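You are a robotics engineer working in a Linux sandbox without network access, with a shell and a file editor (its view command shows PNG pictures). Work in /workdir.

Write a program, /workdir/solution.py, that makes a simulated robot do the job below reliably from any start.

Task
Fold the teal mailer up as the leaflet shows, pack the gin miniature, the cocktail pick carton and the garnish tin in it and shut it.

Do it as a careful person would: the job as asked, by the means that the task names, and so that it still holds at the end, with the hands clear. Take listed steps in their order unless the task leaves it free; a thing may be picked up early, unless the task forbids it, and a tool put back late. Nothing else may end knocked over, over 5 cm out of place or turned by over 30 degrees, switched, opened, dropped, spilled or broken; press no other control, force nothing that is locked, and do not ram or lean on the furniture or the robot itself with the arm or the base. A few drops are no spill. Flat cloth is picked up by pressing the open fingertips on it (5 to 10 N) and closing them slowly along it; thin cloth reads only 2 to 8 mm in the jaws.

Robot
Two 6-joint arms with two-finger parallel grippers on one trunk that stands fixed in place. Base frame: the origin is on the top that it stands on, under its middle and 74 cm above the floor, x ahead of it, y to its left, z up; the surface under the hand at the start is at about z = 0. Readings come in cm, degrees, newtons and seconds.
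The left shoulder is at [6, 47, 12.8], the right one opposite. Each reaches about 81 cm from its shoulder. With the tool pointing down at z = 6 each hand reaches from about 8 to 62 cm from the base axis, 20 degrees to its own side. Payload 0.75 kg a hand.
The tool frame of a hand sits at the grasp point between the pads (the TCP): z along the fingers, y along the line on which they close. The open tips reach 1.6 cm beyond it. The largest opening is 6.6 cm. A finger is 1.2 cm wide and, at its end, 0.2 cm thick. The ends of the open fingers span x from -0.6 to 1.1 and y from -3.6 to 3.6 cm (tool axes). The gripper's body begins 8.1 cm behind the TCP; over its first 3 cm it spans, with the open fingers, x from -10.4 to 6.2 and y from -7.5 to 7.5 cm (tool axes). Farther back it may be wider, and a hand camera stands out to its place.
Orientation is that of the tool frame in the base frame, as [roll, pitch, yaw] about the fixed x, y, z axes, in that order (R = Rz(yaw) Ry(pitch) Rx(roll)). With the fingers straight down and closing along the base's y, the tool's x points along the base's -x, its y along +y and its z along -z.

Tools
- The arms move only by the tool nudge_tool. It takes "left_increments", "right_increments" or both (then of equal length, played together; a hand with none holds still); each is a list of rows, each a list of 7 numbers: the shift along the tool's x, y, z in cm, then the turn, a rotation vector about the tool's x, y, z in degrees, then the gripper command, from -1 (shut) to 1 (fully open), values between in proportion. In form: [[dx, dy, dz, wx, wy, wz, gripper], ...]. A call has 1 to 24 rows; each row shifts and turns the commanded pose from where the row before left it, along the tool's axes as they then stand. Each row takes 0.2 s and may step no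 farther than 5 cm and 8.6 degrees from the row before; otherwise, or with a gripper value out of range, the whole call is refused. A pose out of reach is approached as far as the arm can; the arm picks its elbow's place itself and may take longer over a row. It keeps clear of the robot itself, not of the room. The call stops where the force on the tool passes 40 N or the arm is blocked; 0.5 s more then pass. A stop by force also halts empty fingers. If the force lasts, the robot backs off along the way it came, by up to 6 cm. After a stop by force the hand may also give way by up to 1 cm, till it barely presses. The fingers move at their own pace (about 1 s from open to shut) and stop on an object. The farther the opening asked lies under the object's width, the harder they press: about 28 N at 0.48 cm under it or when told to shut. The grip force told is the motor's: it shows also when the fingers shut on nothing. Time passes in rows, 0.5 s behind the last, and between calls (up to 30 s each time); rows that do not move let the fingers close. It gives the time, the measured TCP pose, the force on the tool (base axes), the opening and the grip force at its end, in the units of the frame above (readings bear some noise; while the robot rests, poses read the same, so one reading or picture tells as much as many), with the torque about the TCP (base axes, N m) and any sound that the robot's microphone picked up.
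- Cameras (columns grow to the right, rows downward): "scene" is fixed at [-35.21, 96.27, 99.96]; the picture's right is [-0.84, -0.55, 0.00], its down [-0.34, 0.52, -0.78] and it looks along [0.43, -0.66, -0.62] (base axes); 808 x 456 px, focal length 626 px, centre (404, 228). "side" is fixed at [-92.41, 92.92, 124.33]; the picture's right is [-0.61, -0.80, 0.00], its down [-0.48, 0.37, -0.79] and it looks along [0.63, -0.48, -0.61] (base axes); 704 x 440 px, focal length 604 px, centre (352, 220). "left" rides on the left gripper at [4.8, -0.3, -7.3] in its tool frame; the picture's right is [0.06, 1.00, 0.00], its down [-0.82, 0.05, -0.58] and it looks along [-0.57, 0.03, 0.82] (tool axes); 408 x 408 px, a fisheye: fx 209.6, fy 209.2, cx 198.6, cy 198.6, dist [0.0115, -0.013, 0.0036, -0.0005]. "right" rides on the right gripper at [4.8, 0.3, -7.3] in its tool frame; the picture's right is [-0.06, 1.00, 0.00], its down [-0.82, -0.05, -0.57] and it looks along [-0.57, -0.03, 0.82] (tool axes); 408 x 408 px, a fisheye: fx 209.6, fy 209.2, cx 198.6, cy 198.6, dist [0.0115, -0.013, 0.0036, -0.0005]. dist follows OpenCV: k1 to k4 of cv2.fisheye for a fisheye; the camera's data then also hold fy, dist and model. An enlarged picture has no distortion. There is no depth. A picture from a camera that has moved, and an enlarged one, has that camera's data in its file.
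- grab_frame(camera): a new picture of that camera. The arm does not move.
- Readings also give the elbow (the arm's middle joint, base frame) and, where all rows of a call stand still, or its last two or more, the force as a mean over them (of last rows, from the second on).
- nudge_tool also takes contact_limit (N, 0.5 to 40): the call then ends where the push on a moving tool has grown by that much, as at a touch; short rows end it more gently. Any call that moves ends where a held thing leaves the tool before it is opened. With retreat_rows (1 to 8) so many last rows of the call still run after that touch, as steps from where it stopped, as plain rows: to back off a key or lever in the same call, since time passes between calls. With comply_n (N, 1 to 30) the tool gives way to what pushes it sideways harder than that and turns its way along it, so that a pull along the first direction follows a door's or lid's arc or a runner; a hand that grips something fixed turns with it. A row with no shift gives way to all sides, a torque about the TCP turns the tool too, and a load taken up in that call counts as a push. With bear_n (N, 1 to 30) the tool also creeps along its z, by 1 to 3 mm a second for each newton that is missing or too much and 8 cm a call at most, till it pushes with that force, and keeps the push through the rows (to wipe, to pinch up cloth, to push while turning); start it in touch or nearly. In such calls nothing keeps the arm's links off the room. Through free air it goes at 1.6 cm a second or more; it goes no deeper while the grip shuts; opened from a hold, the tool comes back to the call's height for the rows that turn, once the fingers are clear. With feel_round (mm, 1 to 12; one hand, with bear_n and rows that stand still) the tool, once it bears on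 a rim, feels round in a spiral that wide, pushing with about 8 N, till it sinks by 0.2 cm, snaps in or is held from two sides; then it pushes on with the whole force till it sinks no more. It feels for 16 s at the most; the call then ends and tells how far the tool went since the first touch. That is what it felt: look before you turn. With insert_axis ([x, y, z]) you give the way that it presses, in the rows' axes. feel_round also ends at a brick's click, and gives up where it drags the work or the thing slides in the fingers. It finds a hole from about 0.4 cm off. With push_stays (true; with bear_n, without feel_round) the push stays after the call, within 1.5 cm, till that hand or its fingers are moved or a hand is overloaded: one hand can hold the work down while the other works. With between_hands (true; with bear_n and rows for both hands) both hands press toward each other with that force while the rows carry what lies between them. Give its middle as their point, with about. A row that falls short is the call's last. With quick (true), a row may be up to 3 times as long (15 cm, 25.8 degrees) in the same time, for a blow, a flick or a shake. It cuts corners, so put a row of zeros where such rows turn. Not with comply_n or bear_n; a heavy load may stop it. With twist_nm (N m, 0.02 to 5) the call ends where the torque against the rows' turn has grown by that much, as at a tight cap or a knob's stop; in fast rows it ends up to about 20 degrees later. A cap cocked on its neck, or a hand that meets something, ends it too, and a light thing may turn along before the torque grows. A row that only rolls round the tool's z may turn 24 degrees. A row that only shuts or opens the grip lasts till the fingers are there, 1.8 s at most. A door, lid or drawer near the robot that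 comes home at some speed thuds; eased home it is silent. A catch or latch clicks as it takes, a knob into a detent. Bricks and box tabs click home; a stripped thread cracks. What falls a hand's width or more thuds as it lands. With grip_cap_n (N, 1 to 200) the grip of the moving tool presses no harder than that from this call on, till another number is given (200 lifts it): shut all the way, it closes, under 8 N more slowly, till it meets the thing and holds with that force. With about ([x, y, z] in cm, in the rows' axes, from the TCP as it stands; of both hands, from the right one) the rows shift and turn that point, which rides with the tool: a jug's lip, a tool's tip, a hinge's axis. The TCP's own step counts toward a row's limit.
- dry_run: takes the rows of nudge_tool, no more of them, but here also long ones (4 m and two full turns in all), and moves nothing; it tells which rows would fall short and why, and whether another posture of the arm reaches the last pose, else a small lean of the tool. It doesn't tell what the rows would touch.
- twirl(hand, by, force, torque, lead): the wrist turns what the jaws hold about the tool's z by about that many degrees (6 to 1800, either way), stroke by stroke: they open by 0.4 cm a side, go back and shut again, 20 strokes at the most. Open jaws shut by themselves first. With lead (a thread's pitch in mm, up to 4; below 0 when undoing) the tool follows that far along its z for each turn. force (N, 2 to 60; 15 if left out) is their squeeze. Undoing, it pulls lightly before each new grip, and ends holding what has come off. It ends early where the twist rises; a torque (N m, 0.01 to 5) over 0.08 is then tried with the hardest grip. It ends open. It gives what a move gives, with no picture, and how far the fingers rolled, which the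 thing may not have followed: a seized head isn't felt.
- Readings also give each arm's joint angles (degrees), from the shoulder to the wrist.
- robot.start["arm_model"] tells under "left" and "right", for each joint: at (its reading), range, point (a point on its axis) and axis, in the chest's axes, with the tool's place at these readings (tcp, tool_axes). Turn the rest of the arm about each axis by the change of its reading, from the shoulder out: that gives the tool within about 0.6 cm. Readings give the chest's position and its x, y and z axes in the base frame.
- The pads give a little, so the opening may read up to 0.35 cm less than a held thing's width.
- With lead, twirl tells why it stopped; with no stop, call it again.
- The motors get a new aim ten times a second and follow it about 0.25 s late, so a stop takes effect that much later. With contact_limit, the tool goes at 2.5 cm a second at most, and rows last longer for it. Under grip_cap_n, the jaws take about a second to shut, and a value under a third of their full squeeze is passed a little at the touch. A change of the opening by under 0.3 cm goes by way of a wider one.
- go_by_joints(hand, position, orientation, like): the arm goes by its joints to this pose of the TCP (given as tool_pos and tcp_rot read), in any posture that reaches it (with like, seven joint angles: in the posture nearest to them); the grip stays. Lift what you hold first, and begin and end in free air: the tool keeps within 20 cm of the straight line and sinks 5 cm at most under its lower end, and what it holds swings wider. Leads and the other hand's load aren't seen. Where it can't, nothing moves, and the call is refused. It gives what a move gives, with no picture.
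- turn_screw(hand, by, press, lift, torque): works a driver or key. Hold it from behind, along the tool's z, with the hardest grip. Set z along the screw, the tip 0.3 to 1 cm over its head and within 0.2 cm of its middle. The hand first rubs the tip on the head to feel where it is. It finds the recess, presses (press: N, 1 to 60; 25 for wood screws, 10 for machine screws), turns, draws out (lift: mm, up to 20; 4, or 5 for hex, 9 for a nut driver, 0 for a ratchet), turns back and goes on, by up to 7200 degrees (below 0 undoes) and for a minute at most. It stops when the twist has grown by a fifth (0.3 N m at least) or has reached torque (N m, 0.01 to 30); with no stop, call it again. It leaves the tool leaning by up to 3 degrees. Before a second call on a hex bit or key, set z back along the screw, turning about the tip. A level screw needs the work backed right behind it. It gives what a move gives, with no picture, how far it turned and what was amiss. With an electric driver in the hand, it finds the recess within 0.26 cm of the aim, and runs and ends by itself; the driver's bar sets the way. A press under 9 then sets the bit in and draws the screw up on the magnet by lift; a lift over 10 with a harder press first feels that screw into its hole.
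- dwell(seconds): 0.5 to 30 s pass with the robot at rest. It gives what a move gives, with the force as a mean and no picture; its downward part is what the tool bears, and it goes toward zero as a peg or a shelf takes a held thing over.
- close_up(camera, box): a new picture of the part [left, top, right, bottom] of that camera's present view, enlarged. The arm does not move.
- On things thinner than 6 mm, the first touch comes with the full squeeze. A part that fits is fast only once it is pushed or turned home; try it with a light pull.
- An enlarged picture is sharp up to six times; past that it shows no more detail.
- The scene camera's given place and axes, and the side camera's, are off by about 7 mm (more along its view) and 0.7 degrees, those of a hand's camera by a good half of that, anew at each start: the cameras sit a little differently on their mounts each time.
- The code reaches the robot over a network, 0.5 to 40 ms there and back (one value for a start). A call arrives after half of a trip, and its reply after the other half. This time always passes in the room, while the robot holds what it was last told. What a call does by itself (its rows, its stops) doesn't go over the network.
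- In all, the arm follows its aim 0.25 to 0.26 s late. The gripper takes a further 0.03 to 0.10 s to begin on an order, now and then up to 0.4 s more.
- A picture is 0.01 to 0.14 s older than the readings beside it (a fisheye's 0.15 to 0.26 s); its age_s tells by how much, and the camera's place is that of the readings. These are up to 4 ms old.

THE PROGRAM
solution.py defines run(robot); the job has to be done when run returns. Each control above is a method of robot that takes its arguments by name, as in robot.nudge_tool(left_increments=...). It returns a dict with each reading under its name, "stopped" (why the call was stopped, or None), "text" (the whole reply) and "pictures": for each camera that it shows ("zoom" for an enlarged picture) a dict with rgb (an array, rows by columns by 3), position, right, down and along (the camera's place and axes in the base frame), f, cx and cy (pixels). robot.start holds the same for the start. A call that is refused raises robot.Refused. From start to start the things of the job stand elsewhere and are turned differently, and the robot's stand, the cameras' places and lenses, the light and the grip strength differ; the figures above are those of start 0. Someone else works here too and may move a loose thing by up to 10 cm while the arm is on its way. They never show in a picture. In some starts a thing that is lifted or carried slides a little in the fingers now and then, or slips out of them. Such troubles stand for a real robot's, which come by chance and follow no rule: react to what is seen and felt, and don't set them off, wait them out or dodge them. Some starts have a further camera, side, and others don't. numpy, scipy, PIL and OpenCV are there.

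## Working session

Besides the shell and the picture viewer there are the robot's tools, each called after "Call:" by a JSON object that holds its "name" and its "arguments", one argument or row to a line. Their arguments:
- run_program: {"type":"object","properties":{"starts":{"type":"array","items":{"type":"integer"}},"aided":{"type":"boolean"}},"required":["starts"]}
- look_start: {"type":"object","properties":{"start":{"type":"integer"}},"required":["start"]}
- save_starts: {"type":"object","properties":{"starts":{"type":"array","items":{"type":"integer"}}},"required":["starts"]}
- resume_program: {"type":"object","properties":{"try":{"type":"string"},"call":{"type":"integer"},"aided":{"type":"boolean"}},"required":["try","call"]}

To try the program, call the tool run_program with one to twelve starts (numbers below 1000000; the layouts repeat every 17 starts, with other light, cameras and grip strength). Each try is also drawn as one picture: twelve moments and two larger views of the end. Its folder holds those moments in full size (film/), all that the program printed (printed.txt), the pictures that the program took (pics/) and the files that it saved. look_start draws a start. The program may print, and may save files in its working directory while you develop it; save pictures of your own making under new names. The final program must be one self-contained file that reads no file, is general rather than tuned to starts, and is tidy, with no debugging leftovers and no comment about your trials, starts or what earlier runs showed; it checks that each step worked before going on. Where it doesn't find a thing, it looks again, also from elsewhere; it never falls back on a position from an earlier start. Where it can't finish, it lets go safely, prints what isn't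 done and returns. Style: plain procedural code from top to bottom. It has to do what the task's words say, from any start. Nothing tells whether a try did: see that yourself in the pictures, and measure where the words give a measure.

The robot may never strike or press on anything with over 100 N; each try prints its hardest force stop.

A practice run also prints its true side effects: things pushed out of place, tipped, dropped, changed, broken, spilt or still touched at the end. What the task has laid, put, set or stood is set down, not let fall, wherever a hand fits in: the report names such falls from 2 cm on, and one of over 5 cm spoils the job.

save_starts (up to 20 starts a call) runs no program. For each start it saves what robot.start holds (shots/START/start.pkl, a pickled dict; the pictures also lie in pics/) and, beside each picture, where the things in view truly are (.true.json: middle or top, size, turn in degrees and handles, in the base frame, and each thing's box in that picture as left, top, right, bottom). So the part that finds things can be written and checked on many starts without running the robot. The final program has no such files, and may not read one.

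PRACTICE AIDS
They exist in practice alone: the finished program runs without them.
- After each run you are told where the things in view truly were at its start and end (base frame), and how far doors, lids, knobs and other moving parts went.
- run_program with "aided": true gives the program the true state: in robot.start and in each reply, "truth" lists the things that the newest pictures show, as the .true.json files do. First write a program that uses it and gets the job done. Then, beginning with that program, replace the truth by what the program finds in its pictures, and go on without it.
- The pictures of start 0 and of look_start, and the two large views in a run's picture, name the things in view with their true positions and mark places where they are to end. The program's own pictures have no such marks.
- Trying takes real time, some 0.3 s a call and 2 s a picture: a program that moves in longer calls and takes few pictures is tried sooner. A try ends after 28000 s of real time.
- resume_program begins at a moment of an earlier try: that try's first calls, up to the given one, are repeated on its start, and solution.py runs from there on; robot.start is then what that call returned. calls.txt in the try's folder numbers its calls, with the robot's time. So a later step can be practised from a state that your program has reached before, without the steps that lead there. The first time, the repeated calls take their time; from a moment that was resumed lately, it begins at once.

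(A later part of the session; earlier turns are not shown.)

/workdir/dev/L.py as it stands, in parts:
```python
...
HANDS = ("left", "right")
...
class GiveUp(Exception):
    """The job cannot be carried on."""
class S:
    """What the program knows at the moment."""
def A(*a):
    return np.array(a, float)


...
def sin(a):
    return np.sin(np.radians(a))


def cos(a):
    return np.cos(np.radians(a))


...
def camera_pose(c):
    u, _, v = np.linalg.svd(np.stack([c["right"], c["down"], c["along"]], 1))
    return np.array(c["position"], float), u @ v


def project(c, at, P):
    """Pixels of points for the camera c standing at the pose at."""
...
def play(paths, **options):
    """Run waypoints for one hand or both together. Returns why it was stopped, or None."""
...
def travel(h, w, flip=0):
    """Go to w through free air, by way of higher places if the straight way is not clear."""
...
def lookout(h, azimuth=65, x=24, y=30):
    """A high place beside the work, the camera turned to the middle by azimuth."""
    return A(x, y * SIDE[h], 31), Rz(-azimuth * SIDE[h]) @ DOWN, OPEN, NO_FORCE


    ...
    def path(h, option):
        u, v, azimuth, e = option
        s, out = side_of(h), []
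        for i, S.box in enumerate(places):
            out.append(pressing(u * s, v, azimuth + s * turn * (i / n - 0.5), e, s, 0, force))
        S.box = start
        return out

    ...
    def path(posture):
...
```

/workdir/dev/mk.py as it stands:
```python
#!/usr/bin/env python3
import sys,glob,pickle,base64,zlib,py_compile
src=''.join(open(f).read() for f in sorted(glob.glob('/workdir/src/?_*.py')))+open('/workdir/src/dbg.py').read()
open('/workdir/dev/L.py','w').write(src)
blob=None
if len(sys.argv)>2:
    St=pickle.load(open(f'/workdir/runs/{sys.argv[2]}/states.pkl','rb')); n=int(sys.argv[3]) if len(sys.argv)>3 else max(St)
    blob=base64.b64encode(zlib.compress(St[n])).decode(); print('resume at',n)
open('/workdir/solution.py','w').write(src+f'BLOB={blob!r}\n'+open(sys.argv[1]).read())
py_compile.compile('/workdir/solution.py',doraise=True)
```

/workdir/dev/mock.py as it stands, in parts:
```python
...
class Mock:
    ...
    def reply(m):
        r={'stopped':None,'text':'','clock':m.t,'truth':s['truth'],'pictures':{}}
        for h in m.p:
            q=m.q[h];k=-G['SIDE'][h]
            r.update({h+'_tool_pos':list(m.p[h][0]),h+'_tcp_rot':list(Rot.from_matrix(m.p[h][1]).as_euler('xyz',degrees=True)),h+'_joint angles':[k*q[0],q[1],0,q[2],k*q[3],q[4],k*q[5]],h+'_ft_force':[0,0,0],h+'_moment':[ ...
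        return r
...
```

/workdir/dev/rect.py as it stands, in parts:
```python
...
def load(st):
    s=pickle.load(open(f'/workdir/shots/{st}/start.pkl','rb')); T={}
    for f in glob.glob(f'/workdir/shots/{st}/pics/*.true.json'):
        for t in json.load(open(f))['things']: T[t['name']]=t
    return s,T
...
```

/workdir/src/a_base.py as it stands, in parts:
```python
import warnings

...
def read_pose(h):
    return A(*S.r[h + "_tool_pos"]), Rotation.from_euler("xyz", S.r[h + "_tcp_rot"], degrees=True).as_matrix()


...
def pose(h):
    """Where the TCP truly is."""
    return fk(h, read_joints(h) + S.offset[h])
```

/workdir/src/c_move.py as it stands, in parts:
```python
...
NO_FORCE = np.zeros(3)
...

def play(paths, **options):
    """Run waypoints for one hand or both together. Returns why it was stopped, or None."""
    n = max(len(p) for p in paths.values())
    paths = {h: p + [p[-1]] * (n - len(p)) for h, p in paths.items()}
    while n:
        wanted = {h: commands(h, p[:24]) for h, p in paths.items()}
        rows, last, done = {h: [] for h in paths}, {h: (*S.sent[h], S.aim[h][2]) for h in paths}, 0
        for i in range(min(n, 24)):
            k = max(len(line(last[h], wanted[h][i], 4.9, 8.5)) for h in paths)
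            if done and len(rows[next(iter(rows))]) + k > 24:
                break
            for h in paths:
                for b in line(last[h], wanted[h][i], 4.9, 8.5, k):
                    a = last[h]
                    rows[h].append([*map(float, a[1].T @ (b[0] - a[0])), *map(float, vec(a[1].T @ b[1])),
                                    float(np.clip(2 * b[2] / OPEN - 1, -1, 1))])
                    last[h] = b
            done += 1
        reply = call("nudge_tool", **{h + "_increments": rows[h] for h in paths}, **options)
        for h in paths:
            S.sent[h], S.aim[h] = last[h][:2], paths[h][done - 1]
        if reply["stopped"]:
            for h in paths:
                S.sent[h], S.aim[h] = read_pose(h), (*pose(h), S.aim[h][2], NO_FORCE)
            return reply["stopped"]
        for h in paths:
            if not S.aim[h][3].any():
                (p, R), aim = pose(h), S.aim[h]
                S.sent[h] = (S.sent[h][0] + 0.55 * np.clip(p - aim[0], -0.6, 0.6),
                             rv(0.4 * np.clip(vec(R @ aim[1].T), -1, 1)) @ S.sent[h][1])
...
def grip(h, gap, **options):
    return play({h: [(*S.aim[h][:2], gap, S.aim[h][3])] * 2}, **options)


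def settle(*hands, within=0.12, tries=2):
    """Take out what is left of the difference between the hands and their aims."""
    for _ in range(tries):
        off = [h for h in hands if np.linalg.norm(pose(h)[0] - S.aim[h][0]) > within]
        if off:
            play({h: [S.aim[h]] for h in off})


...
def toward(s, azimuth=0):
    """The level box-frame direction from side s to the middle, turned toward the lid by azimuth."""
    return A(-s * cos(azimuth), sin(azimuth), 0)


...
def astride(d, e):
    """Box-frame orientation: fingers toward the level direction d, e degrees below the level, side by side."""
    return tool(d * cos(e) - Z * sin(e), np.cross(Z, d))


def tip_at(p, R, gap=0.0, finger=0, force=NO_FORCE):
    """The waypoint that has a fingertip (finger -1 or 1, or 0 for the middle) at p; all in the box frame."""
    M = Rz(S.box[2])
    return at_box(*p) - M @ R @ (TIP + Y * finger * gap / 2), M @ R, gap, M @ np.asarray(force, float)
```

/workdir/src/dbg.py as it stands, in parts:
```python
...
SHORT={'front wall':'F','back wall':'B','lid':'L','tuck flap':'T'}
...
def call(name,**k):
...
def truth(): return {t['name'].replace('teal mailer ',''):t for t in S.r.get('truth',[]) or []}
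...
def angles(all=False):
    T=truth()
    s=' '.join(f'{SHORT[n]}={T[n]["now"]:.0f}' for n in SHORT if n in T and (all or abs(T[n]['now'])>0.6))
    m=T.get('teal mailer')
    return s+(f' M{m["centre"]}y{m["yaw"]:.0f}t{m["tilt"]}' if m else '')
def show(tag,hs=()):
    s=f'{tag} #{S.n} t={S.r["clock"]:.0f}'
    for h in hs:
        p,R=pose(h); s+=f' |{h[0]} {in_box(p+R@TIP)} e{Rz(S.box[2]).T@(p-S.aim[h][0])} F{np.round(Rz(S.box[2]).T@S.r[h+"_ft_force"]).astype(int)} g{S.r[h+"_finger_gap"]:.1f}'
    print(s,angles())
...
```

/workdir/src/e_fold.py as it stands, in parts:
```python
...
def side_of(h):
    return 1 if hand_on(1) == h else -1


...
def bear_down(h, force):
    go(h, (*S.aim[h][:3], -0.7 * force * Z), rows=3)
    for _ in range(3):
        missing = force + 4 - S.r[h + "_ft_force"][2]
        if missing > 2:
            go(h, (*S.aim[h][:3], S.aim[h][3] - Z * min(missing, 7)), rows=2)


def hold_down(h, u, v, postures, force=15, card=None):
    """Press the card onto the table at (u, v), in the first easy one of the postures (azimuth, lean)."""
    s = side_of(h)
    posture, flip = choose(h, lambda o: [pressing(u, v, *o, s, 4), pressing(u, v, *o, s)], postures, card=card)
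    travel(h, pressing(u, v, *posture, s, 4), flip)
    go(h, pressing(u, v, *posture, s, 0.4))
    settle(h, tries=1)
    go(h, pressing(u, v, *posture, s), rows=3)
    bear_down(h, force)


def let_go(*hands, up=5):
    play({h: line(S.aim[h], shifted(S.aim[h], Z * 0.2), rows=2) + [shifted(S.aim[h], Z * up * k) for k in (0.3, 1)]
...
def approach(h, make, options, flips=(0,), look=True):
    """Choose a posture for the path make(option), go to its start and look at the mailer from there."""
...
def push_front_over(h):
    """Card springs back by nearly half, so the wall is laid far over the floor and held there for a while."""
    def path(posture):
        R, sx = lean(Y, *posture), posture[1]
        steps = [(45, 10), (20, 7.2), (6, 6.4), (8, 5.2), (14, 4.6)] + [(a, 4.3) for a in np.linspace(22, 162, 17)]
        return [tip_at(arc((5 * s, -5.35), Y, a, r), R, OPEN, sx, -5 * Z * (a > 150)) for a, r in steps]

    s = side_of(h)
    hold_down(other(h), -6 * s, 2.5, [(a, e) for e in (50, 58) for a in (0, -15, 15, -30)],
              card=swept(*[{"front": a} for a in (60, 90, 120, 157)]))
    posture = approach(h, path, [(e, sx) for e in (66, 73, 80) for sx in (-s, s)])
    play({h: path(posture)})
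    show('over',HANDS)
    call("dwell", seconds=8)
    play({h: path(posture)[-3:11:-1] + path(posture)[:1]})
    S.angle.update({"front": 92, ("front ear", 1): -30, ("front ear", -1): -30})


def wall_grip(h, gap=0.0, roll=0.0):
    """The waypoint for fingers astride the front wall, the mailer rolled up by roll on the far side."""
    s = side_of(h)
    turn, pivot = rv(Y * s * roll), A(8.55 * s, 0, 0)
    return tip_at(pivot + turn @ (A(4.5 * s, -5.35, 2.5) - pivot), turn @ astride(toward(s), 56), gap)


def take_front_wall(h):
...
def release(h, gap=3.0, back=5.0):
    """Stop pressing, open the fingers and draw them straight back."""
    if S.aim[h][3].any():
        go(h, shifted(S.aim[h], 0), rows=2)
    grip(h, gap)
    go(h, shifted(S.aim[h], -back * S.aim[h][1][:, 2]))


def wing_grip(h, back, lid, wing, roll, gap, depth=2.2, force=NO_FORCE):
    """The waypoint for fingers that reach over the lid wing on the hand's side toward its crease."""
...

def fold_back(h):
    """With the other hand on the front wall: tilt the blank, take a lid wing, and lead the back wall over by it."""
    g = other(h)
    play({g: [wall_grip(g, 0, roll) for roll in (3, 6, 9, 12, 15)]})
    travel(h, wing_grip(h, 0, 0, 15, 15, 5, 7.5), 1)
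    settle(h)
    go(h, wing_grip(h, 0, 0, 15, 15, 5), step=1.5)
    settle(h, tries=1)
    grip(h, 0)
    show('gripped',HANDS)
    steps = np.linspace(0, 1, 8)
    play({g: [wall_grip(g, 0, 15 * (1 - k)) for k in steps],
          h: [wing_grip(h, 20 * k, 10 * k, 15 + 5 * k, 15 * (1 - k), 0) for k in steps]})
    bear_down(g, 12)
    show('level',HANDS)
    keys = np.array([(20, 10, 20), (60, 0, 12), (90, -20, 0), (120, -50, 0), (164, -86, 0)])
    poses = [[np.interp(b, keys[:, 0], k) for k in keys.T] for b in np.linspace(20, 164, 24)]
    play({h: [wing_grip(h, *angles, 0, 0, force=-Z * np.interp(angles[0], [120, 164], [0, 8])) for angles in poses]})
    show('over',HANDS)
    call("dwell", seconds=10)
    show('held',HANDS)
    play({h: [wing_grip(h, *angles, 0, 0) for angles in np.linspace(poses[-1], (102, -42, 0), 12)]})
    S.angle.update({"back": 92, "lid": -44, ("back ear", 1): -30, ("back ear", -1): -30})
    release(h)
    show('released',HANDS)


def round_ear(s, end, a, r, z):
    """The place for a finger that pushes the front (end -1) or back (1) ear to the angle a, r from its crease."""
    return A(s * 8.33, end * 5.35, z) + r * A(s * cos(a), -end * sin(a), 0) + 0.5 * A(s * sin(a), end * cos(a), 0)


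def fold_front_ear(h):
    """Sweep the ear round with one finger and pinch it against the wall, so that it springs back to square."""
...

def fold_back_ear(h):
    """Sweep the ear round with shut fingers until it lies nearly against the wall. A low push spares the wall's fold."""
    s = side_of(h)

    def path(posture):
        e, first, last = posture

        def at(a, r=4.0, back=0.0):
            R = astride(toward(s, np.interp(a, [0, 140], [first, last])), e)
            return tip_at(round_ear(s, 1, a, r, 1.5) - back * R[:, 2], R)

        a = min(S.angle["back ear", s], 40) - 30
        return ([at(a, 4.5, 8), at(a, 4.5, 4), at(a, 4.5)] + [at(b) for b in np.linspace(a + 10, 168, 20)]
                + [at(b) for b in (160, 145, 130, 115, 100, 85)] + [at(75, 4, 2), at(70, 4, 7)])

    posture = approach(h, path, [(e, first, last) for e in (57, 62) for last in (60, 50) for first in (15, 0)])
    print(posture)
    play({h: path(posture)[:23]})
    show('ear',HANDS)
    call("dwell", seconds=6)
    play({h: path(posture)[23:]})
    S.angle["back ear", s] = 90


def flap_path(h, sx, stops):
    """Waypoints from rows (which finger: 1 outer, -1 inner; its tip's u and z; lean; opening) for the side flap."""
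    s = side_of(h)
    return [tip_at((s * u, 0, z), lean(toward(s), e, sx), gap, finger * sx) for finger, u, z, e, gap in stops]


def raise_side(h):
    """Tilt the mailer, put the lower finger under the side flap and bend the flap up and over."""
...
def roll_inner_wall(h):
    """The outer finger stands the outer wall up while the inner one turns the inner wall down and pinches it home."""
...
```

View /workdir/runs/031_start6/film.png

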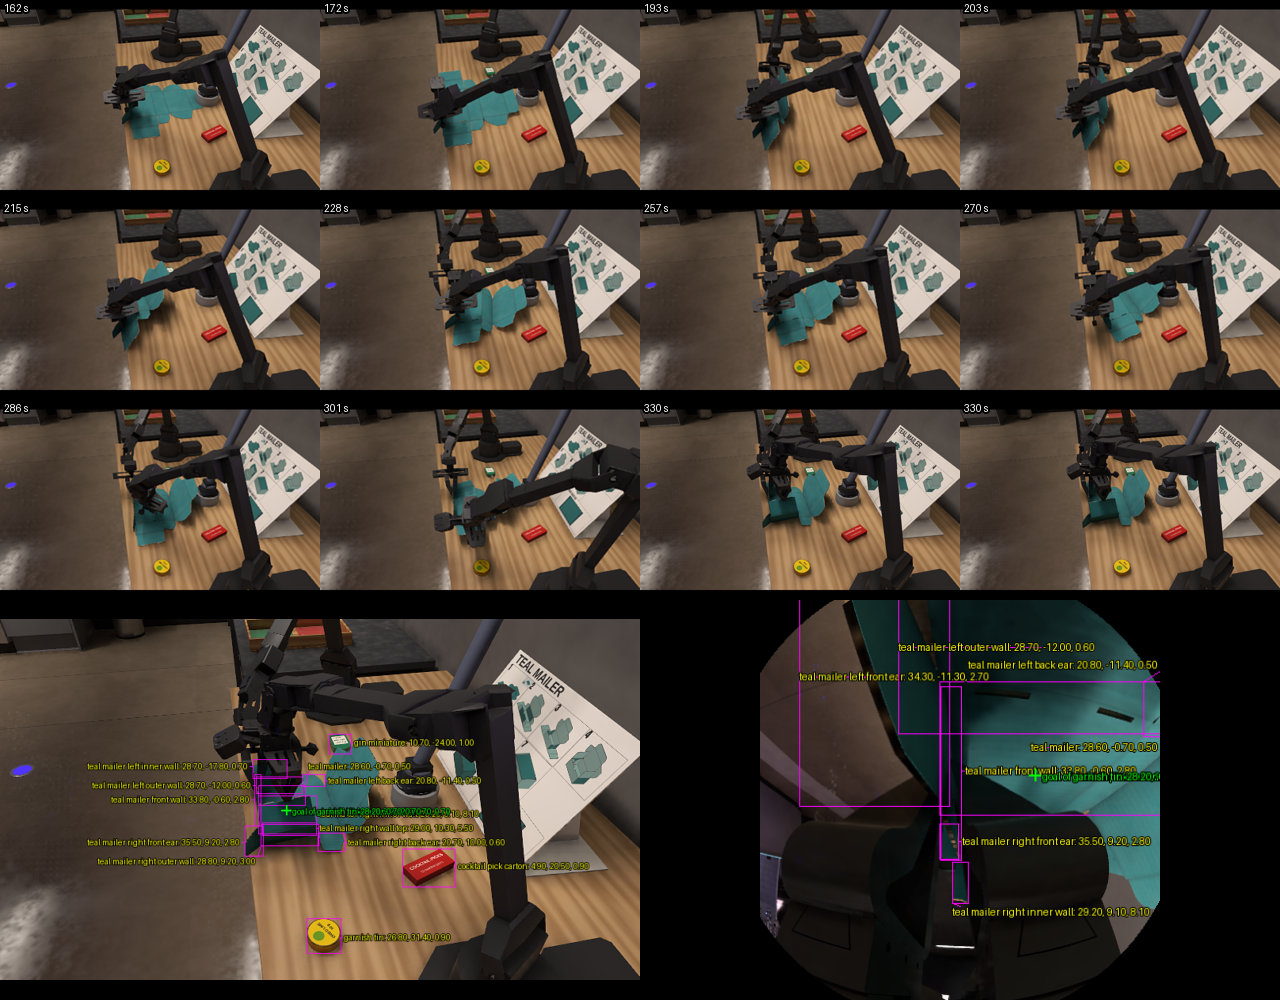

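```bash
cd /workdir/dev; cat > /tmp/o2.py <<'E'
import sys; sys.path.insert(0,'/workdir/dev')
from rect import *
from PIL import Image
ims=[]
for st,cam in ((6,'scene'),(0,'scene'),(11,'scene')):
    s,T=load(st); c=s['pictures'][cam]; at=camera_pose(c)
    k=5; x,y=project(c,at,A(0,0,8)).astype(int); im=cv2.resize(c['rgb'][y-55:y+45,x-40:x+40],None,fx=k,fy=k,interpolation=cv2.INTER_CUBIC)
    for z,r in ((0,5),(5,4),(10,3),(15,3)):
        P=np.array([[r*cos(a),r*sin(a),z] for a in range(0,360,20)]); px=(project(c,at,P)-[x-40,y-55])*k
        for p in px: cv2.circle(im,tuple(p.astype(int)),2,(255,0,0),-1)
    ims.append(im)
Image.fromarray(np.hstack(ims)).save('/workdir/pics/m.png')
E
python3 /tmp/o2.py
```

```text
(no output)
```

View /workdir/pics/m.png

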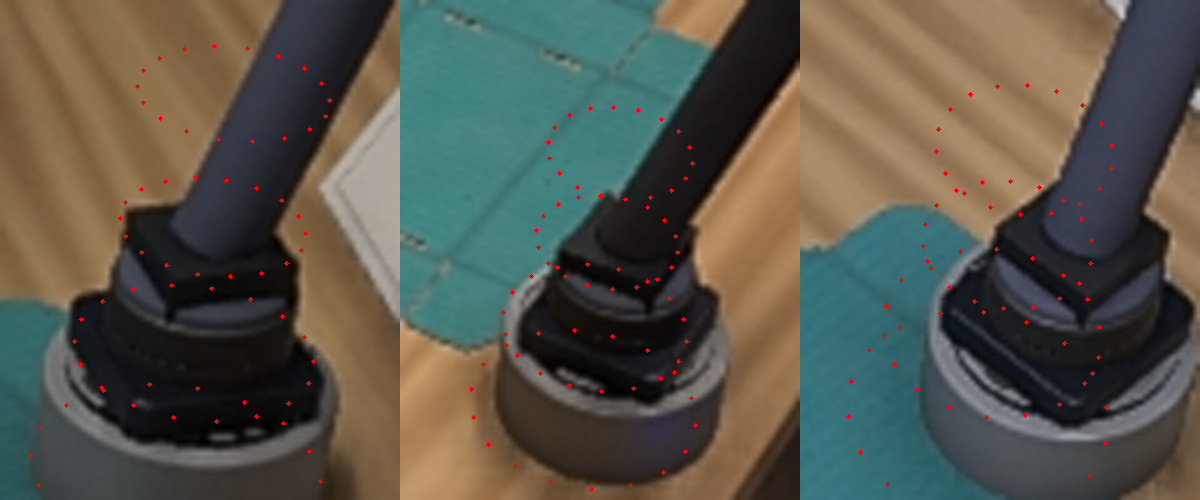

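```bash
cd /workdir; python3 - <<'E'
s=open('src/e_fold.py').read()
a=s.index("    steps = np.linspace(0, 1, 8)\n    play({g: [wall_grip(g, 0, 15"); b=s.index("    show('over',HANDS)\n    call(\"dwell\", seconds=10)")
s=s[:a]+'''    start, paths = S.box, {h: [], g: []}
    keys = np.array([(0, 0, 15, 15, 0), (18, 20, 20, 0, 0), (40, 20, 15, 0, 0), (95, -18, 0, 0, 1)])
    for back in np.r_[np.linspace(2, 18, 8), np.linspace(23, 95, 16)]:
        back, lid, wing, roll, way = (np.interp(back, keys[:, 0], k) for k in keys.T)
        S.box = start + (goal - start) * way
        paths[h].append(wing_grip(h, back, lid, wing, roll, 0))
        paths[g].append(wall_grip(g, 0, roll))
    for i in (0,8,16):
        play({k:p[i:i+8] for k,p in paths.items()}); show('lead',HANDS)
    bear_down(g, 12)
    poses = np.linspace((95, -18, 0), (164, -86, 0), 13)
    play({h: [wing_grip(h, *angles, 0, 0, force=-Z * np.interp(angles[0], [120, 164], [0, 8])) for angles in poses]})
'''+s[b:]
s=s.replace("def fold_back(h):","def fold_back(h, goal):")
open('src/e_fold.py','w').write(s)
s=open('src/dbg.py').read()
s+='''
def expect(**k):
    if globals().get('MOCK'): return
    T={SHORT[n]:t['now'] for n,t in truth().items() if n in SHORT}
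    for n,(a,b) in k.items():
        if n in T and not a<=T[n]<=b: raise GiveUp(f'expect {n}={T[n]}')
'''
open('src/dbg.py','w').write(s)
E
cat > dev/e19.py <<'E'
def main():
    S.angle.update({("front ear", 1): -40, ("front ear", -1): -40})
    fold_back('right',A(26,0,90)); expect(B=(80,110))
    travel('right',lookout('right')); show('away')
    fold_front_ear('right'); show('fe'); expect(lfe=(70,120)); fold_back_ear('right'); show('be'); print(S.box,{k:round(v) for k,v in S.angle.items()})
    expect(lbe=(70,120))
    take_front_wall('right'); bear_down('right',12); release('left'); show('swap',HANDS)
    fold_front_ear('left'); show('fe'); fold_back_ear('left'); show('be'); expect(rfe=(70,120),rbe=(70,120))
    raise_side('left'); show('raised'); call('grab_frame',camera='scene')
    roll_inner_wall('left'); show('rolled')
    call('grab_frame',camera='scene'); call('grab_frame',camera='left')
E
grep -n "" runs/031_start6/calls.txt | sed -n 94,102p; python3 dev/mk.py dev/e19.py 031_start6 101 && python3 dev/mock.py 6
```

```text
94:94 165.6 s nudge_tool
95:95 166.5 s nudge_tool
96:96 167.7 s nudge_tool
97:97 168.4 s nudge_tool
98:98 168.4 s grab_frame
99:99 169.6 s nudge_tool
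100:100 170.5 s nudge_tool
101:101 172.1 s nudge_tool
102:102 173.9 s nudge_tool
resume at 101
(62, 15, 50)
[26.  0. 90.] {'front': 86, ('front ear', 1): -40, ('front ear', -1): 90, 'back': 92, 'lid': -44, ('back ear', 1): -30, ('back ear', -1): 90}
(62, 15, 50)
(58, 1)
(62, 1)
mock ok t= 153 calls 194
```

Call:
{"name": "resume_program", "arguments": {
  "try": "031_start6",
  "call": 101,
  "aided": true
}}

```text
start 6: the program ran to its end; ended at 329 s after 92 calls; force stops 3, the hardest at 44 N; side effects: kit box front is still touched; kit box left front ear is still touched; kit box right inner is still touched; picture: runs/032_start6/film.png
truly, at the start (base frame, cm): teal mailer middle [23.4, 2.9, 0.1], turned 109.0 degrees; gin miniature middle [10.7, -24.0, 1.0], turned 2.0 degrees; teal mailer inside top [23.0, 2.7, 0.2], turned 109.0 degrees; cocktail pick carton middle [4.9, 20.5, 0.9], turned -161.0 degrees; garnish tin middle [26.8, 31.4, 0.9], turned -58.0 degrees; teal mailer left outer wall middle [27.0, -7.8, 0.1], turned to -0.0 degrees (shut 90.0, open 0.0); teal mailer left front ear middle [34.2, -4.7, 0.1], turned to -0.0 degrees (shut 90.0, open 0.0); teal mailer front wall middle [30.9, 5.4, 0.1], turned to 0.0 degrees (shut 90.0, open 0.0); teal mailer left wall top middle [27.9, -10.6, 0.1], turned to 0.0 degrees (shut 90.0, open 0.0); teal mailer left inner wall middle [28.8, -13.4, 0.1], turned to 0.0 degrees (shut 90.0, open 0.0); teal mailer left back ear middle [19.3, -9.8, 0.1], turned to 0.0 degrees (shut 90.0, open 0.0); teal mailer back wall middle [15.7, 0.3, 0.1], turned to -0.0 degrees (shut 90.0, open 0.0); teal mailer right front ear middle [27.4, 15.5, 0.1], turned to -0.0 degrees (shut 90.0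, open 0.0); teal mailer right outer wall middle [19.7, 13.6, 0.1], turned to -0.0 degrees (shut 90.0, open 0.0); teal mailer left lid wing middle [11.2, -11.6, 0.1], turned to 0.0 degrees (shut 90.0, open 0.0); teal mailer lid middle [8.2, -2.3, 0.1], turned to -0.0 degrees (shut 90.0, open 0.0)
truly, at the end (base frame, cm): teal mailer middle [29.4, -1.0, 0.1], turned 89.0 degrees; gin miniature middle [10.7, -24.0, 1.0], turned 2.0 degrees; teal mailer inside top [29.0, -1.0, 0.2], turned 89.0 degrees; cocktail pick carton middle [4.9, 20.5, 0.9], turned -161.0 degrees; garnish tin middle [26.8, 31.4, 0.9], turned -58.0 degrees; teal mailer right wall top middle [29.6, 8.5, 5.6], turned to 18.0 degrees (shut 90.0, open 0.0); teal mailer right inner wall middle [29.5, 5.9, 5.7], turned to 86.8 degrees (shut 90.0, open 0.0); teal mailer left front ear middle [32.4, -10.5, 2.7], turned to 61.7 degrees (shut 90.0, open 0.0); teal mailer right outer wall middle [29.6, 8.1, 2.8], turned to 79.1 degrees (shut 90.0, open 0.0); teal mailer front wall middle [34.7, -1.2, 2.8], turned to 91.1 degrees (shut 90.0, open 0.0); teal mailer right front ear middle [32.5, 6.9, 2.6], turned to 97.3 degrees (shut 90.0, open 0.0); teal mailer right back ear middle [25.1, 7.7, 3.4], turned to 83.9 degrees (shut 90.0, open 0.0); teal mailer left outer wall middle [29.1, -12.3, 0.2], turned to 0.7 degrees (shut 90.0, open 0.0); teal mailer left back ear middle [24.6, -10.0, 3.5], turned to 71.1 degrees (shut 90.0, open 0.0); teal mailer left wall top middle [29.0, -15.3, 0.3], turned to 1.2 degrees (shut 90.0, open 0.0); teal mailer back wall middle [22.8, -0.9, 2.5], turned to 62.4 degrees (shut 90.0, open 0.0)
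truly, parts that move: teal mailer left outer wall turns from 90 (shut) to 0 (open) degrees: -0 at the start, -10.7 to 9.2 on the way, 0.7 at the end; teal mailer left front ear turns from 90 (shut) to 0 (open) degrees: -0 at the start, -41.8 to 172 on the way, 61.7 at the end; teal mailer front wall turns from 90 (shut) to 0 (open) degrees: 0 at the start, 0 to 102.7 on the way, 91.1 at the end; teal mailer left wall top turns from 90 (shut) to 0 (open) degrees: 0 at the start, -0.1 to 4.5 on the way, 1.2 at the end; teal mailer left inner wall turns from 90 (shut) to 0 (open) degrees: 0 at the start, 0 to 3.5 on the way, 1.2 at the end; teal mailer left back ear turns from 90 (shut) to 0 (open) degrees: 0 at the start, -42.5 to 71.7 on the way, 71.1 at the end; teal mailer back wall turns from 90 (shut) to 0 (open) degrees: -0 at the start, -1.5 to 156.3 on the way, 62.4 at the end; teal mailer right front ear turns from 90 (shut) to 0 (open) degrees: -0 at the start, -41.8 to 169.2 on the way, 97.3 at the end
be=39 ro=-22 rt=-1 ri=-1 M[31.1, -0.4, 4.1]y89t21
level #173 t=305 |l [13.78  0.17  6.52] e[-0.06  0.16  0.13] F[-1 -1 -4] g6.6 |r [-5.31 -6.15  1.93] e[-0.78 -0.78 -0.56] F[ 2 -2  4] g0.1 F=92 B=64 lfe=71 lbe=71 lo=1 li=1 rfe=97 rbe=39 ro=21 rt=8 ri=7 M[29.6, -0.9, 0.3]y88t1
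up #174 t=307 |l [ 5.92 -0.27 10.9 ] e[ 0.14 -0.27 -0.15] F[ 6  4 -1] g6.6 |r [-5.34 -6.15  1.91] e[-0.81 -0.77 -0.58] F[ 3 -4  3] g0.1 F=92 B=56 lfe=71 lbe=71 lo=1 li=1 rfe=97 rbe=82 ro=78 rt=9 ri=8 M[29.6, -0.9, 0.2]y88t1
over #175 t=309 |l [ 1.95 -0.11  8.14] e[ 0.08 -0.11  0.15] F[ 1 -2  7] g6.6 |r [-5.37 -6.12  1.89] e[-0.84 -0.75 -0.6 ] F[ 5 -4  2] g0.1 F=92 B=56 lfe=69 lbe=71 lo=1 li=1 rfe=99 rbe=92 ro=91 rt=16 ri=72 M[29.5, -1.0, 0.2]y89t0
raised #177 t=313 F=92 B=62 lfe=67 lbe=71 lo=1 li=1 rfe=97 rbe=63 ro=45 rt=13 ri=38 M[29.5, -1.1, 0.1]y89t0
(62, 1)
roll #182 t=317 |l [19.9   0.06  6.69] e[ 0.01  0.05 -0.05] F[0 0 4] g5.4 F=92 B=62 lfe=67 lbe=71 lo=1 li=1 rfe=97 rbe=62 ro=45 rt=13 ri=38 M[29.5, -1.1, 0.1]y89t0
roll #183 t=318 |l [13.37 -0.03  7.21] e[-0.01 -0.02 -0.12] F[ 5  5 -1] g5.4 F=92 B=61 lfe=67 lbe=71 lo=1 li=1 rfe=97 rbe=70 ro=55 rt=16 ri=44 M[29.4, -1.1, 0.1]y89t0
roll #184 t=319 |l [ 8.96 -0.08  7.04] e[ 0.07 -0.08 -0.19] F[6 3 1] g5.4 F=92 B=61 lfe=67 lbe=71 lo=1 li=1 rfe=97 rbe=85 ro=82 rt=17 ri=46 M[29.4, -1.1, 0.1]y89t0
roll #185 t=321 |l [ 6.78 -0.03  5.35] e[-0.03 -0.02 -0.07] F[7 3 2] g5.0 F=92 B=62 lfe=67 lbe=71 lo=1 li=1 rfe=102 rbe=92 ro=91 rt=22 ri=62 M[29.5, -1.2, 0.1]y89t0
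roll #186 t=322 |l [ 6.83 -0.17  4.17] e[ 0.02 -0.16  0.01] F[9 4 2] g4.5 F=92 B=62 lfe=67 lbe=71 lo=1 li=1 rfe=99 rbe=93 ro=91 rt=29 ri=81 M[29.5, -1.2, 0.1]y89t0
  STOP 187 stopped in row 4 (left hand): the held thing left the tool; the commanded pose is now the measured one
roll #187 t=324 |l [ 7.17 -0.21  3.87] e[0. 0. 0.] F[-4 -3  3] g4.6 F=91 B=62 lfe=67 lbe=71 lo=1 li=1 rfe=98 rbe=90 ro=90 rt=17 ri=103 M[29.5, -1.3, 0.1]y89t0
roll #188 t=326 |l [ 7.42 -0.25  3.87] e[-0.56 -0.22  1.88] F[-8 -3 14] g2.8 F=91 B=62 lfe=66 lbe=71 lo=1 li=1 rfe=97 rbe=90 ro=91 rt=15 ri=115 M[29.6, -1.3, 0.1]y89t0
roll #189 t=327 |l [ 7.6  -0.18  3.87] e[-0.62 -0.14  1.87] F[-8 -3 13] g2.7 F=91 B=62 lfe=66 lbe=71 lo=1 li=1 rfe=97 rbe=90 ro=90 rt=18 ri=113 M[29.6, -1.2, 0.1]y88t0
  STOP 191 stopped in row 2 (left hand): the held thing left the tool; the commanded pose is now the measured one
rolled #191 t=329 F=91 B=62 lfe=62 lbe=71 lo=1 li=1 rfe=97 rbe=84 ro=79 rt=18 ri=87 M[29.4, -1.0, 0.1]y89t0
```

```bash
cd /workdir; head -c 3600 runs/032_start6/printed.txt; ls runs/032_start6/pics | grep png
```

```text
gripped #109 t=184 |l [ 5.31 -5.28  3.84] e[0.04 0.07 0.37] F[-2 -3 -2] g0.1 |r [-8.94 16.91  5.54] e[ 0.09 -0.09  0.14] F[-4  2  5] g0.1 F=90 B=-2 L=1 lfe=-42 lw=14 rfe=-42 ro=13 rt=1 ri=1 M[32.0, 0.8, 2.4]y89t14
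lead #110 t=187 |l [  3.91 -10.77   2.58] e[-0.08  0.04  0.08] F[6 7 3] g0.1 |r [-10.13   9.45   6.04] e[ 0.05 -0.09 -0.14] F[-3  4  4] g0.1 F=92 B=9 L=26 lfe=-42 lw=20 rfe=-42 ro=1 rt=1 ri=1 M[32.0, 0.3, 0.4]y89t2
lead #111 t=189 |l [ 4.52 -9.72  2.47] e[ 0.36 -0.56 -0.03] F[-6 -9 -2] g0.1 |r [-10.25   7.18  10.34] e[-0.08  0.34 -0.08] F[ 2 -2 -4] g0.1 F=103 B=11 L=42 lw=10 rfe=-42 rbe=1 ro=1 rt=1 ri=1 M[31.3, 0.7, 1.3]y90t12
lead #112 t=191 |l [ 4.93 -6.04  2.4 ] e[ 0.43 -0.67 -0.1 ] F[ -3 -12  -1] g0.1 |r [-9.89  6.58 11.32] e[ 0.01  0.27 -0.21] F[-2  2  8] g0.1 F=92 B=74 L=6 rfe=-42 rbe=1 ro=1 rt=1 ri=1 M[27.5, 1.1, 0.1]y91t0
over #117 t=198 |l [ 4.89 -5.77  2.36] e[ 0.38 -0.41 -0.14] F[ 2 -8 18] g0.1 |r [-9.83  1.22  8.88] e[ 0.06 -0.24  1.13] F[-3  4 19] g0.1 F=92 B=148 L=-72 lbe=-8 lw=-3 rfe=-42 rw=1 M[27.3, 1.1, 0.1]y91t0
held #118 t=208 |l [ 4.86 -5.62  2.37] e[ 0.35 -0.26 -0.13] F[ 1 -7 17] g0.1 |r [-9.86  0.95  8.13] e[ 0.04 -0.5   0.41] F[ 2  0 10] g0.1 F=92 B=156 L=-80 lbe=-42 lw=-4 rfe=-42 M[27.2, 1.0, 0.1]y91t0
released #121 t=213 |l [ 4.83 -5.5   2.37] e[ 0.32 -0.14 -0.13] F[ 3 -5 18] g0.1 |r [-14.72   7.35  10.9 ] e[0.18 0.   0.12] F[ 3 -3 -7] g3.0 F=92 B=86 lbe=-20 lw=1 rfe=-42 rbe=-20 rt=1 ri=1 M[27.0, 1.1, 0.1]y90t0
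away #124 t=220 F=92 B=86 L=-39 lfe=-42 rfe=-42 rbe=-20 rt=1 ri=1 rw=-2 M[26.9, 1.0, 0.1]y90t0
swept #128 t=229 |l [ 3.19 -4.99  2.35] e[ 0.23  0.02 -0.14] F[ 2 -5 18] g0.1 |r [-6.15 -5.72  1.94] e[-0.07 -0.04 -0.26] F[-6  5  0] g6.6 F=92 B=86 lfe=138 lbe=-20 rfe=-42 rbe=-20 rt=1 M[26.8, 1.0, 0.1]y90t0
pinched #129 t=231 |l [ 3.19 -4.94  2.34] e[ 0.23  0.06 -0.15] F[ 2 -5 19] g0.1 |r [-4.58 -4.86  2.11] e[ 0.03  0.14 -0.08] F[-5  6 -1] g1.1 F=91 B=86 lfe=172 lbe=-20 rfe=-42 rbe=-20 rt=1 M[26.7, 1.0, 0.1]y90t0
fe #131 t=236 F=91 B=86 lfe=99 lbe=-20 rfe=-42 rbe=-20 rt=1 M[26.6, 1.0, 0.1]y90t0
(62, 15, 50)
  STOP 135 stopped in row 16 (right hand): the force on the tool passed its limit at 42 N (the readings are from after the stop); the commanded pose is now the measured one
   135 stops so far: 1, the hardest at 42 N
ear #135 t=243 |l [ 4.17 -6.06  2.56] e[ 0.84 -0.66  0.07] F[ 1 -3  2] g0.1 |r [-11.75   3.11   0.95] e[0. 0. 0.] F[ 3 -4  1] g0.0 F=91 B=116 lfe=99 lbe=24 lo=-11 lt=4 li=4 lw=-1 rfe=-42 ro=3 rt=1 M[27.3, 1.6, 0.5]y89t3
be #137 t=252 F=90 B=82 lfe=80 lbe=72 lo=-1 lt=1 li=1 lw=-1 rfe=-42 ro=2 rt=1 M[27.0, 1.5, 0.4]y89t2
[26.03  1.09 91.09] {'front': 91, ('front ear', 1): -42, ('front ear', -1): 91, 'back': 87, 'lid': -38, ('back ear', 1): -30, ('back ear', -1): 90}
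swap #150 t=264 |l [ 5.49 -5.07  8.84] e[-0.25 -0.34  2.17] F[-6 -5 -2] g3.0 |r [-4.8  -5.    1.94] e[-0.29  0.34 -0.56] F[ 5 -4 17] g0.1 F=90 B=81 lfe=64 lbe=72 lo=1 li=1 rfe=-42 rbe=-18 ro=1 rt=1 ri=1 M[26.8, 1.3, 0.2]y89t1
swept #154 t=272 |l [ 5.93 -5.84  3.47] e[-0.1  -0.14  1.26] F[5 5 1] g6.6 |r [-5.07 -5.7   1.92] e[-0.32  0.34 -0.58] F[ 4 -1 18] g0.1 F=90 B=81 lfe=60 lbe=72 lo=1 li=1 rfe=130 rbe=-18 ro=1 rt=1 ri=1 M[26.8, 1.2, 0.1]y89t0
pinched #155 t=274 |l [ 4.46 -5.04  3.13] e[-0.12 -0.03  0.92] F[5 5 0] g1.1 |r [-5.07 -5.66  1.92] e[-0.32  0.37 -0.58] F[ 3 -1 19] g0.1 F=90 B=81 lfe=60 lbe=72 lo=1 li=1 rfe=168 rbe=-18 ro=1 rt=1 ri=1 M[26.7, 1.2, 0.1]y90t0
fe #157 t=279 F=90 B=81 lfe=60 lbe=72 lo=1 li=1 rfe=97 rbe=-18 ro=1 rt=1 ri=1 M[26.7, 1.2, 0.1]y89t0
(62, 15, 50)
  STOP 161 stopped in row 5 (left hand): th158_right.png
166_right.png
173_right.png
187_left.png
195_left.png
202_left.png
215_scene.png
218_left.png
229_scene.png
230_left.png
```

View /workdir/runs/032_start6/film.png

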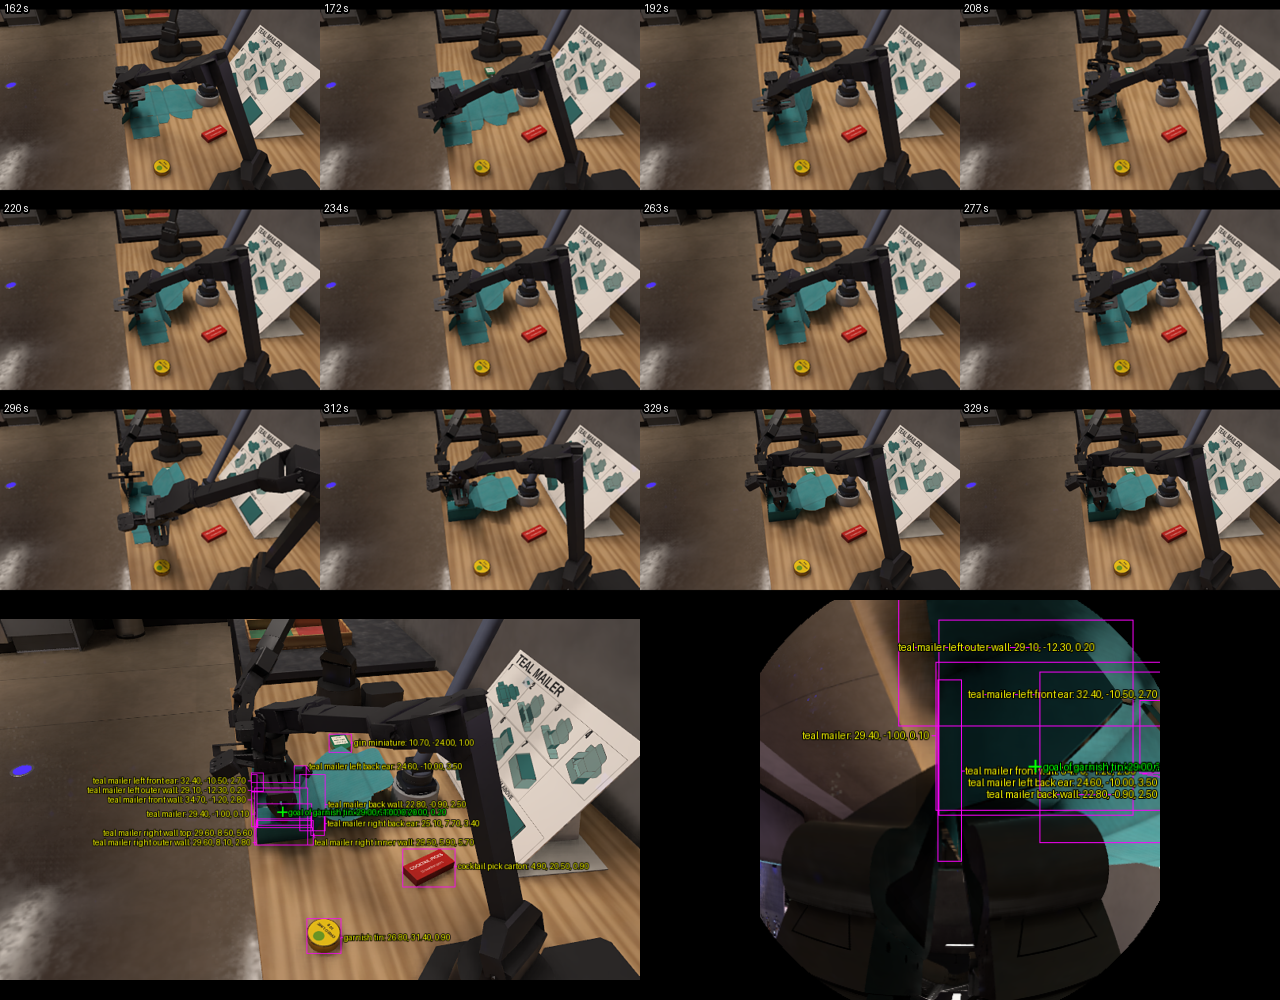

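```bash
cd /workdir; python3 - <<'E'
s=open('src/e_fold.py').read()
a=s.index("def fold_back_ear"); b=s.index("def flap_path")
s=s[:a]+'''def fold_back_ear(h):
    """Sweep the ear round with one fingertip until it lies nearly against the wall. A low push spares the wall's fold."""
    s = side_of(h)

    def path(posture):
        e, last = posture

        def at(a, r=3.9, back=0.0):
            R = astride(toward(s, np.interp(a, [30, 140], [-5, last])), e)
            return tip_at(round_ear(s, 1, a, r, 1.2) - back * R[:, 2], R, 2.6, 1 if R[1, 1] > 0 else -1)

        a = min(S.angle["back ear", s], 40) - 14
        return ([at(a, 4.2, 8), at(a, 4.2, 4), at(a, 4.2)] + [at(b) for b in np.linspace(a + 10, 168, 20)]
                + [at(b) for b in (160, 145, 130, 115, 100, 85)] + [at(75, 4, 2), at(70, 4, 7)])

    posture = approach(h, path, [(e, last) for e in (57, 62) for last in (60, 50)])
    print(posture)
    for i in (0,3,8,13,18):
        if play({h: path(posture)[i:i+(3 if i==0 else 5)]}): raise GiveUp('stop')
        show('ear',[h])
    call("dwell", seconds=6)
    play({h: path(posture)[23:]})
    S.angle["back ear", s] = 90


'''+s[b:]
s=s.replace("A(4.5 * s, -5.35, 2.5)","A(4.0 * s, -5.35, 3.0)")
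s=s.replace('''    settle(h, tries=1)
    grip(h, 0)


def carry''','''    settle(h, tries=1)
    grip(h, 0)
    S.angle["front"] = 90


def carry''')
open('src/e_fold.py','w').write(s)
s=open('src/c_move.py').read()
a=s.index("        if reply[\"stopped\"]:"); b=s.index("        for h in paths:\n            if not S.aim[h][3].any():")
s=s[:a]+'''        stopped = reply["stopped"]
        if stopped:
            lost = "left the tool" in stopped
            for h in paths if lost else HANDS:
                S.sent[h], S.aim[h] = read_pose(h), (*pose(h), S.aim[h][2], NO_FORCE)
            if not lost or holding:
                return stopped
            done = max(1, origin[int(re.search(r"row (\\d+)", stopped).group(1)) - 1])
'''+s[b:]
s=s.replace("def play(paths, **options):","def play(paths, holding=False, **options):")
s=s.replace('''for h in paths}, 0
        for i in range(min(n, 24)):''','''for h in paths}, 0
        origin = []
        for i in range(min(n, 24)):''')
s=s.replace("            done += 1\n","            done, origin = done + 1, origin + [i] * k\n")
open('src/c_move.py','w').write(s)
s=open('src/a_base.py').read()
s=s.replace("import warnings","import re\nimport warnings")
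open('src/a_base.py','w').write(s)
E
cat > dev/e20.py <<'E'
def main():
    fold_back_ear('right'); show('be'); print(S.box,{k:round(v) for k,v in S.angle.items()})
    expect(lbe=(70,120),B=(70,100))
    take_front_wall('right'); bear_down('right',12); release('left'); show('swap',HANDS)
    fold_front_ear('left'); show('fe'); fold_back_ear('left'); show('be'); expect(rfe=(70,120),rbe=(70,120),B=(70,100))
    raise_side('left'); show('raised'); call('grab_frame',camera='scene')
    roll_inner_wall('left'); show('rolled')
    call('grab_frame',camera='scene'); call('grab_frame',camera='left')
E
python3 dev/mk.py dev/e20.py 032_start6 131 && python3 dev/mock.py 6
```

```text
resume at 131
(62, 50)
[26.42  1.42 91.41] {'front': 92, ('front ear', 1): -42, ('front ear', -1): 90, 'back': 89, 'lid': -42, ('back ear', 1): -30, ('back ear', -1): 90}
(62, 50)
(58, 1)
(62, 1)
mock ok t= 95 calls 201
```

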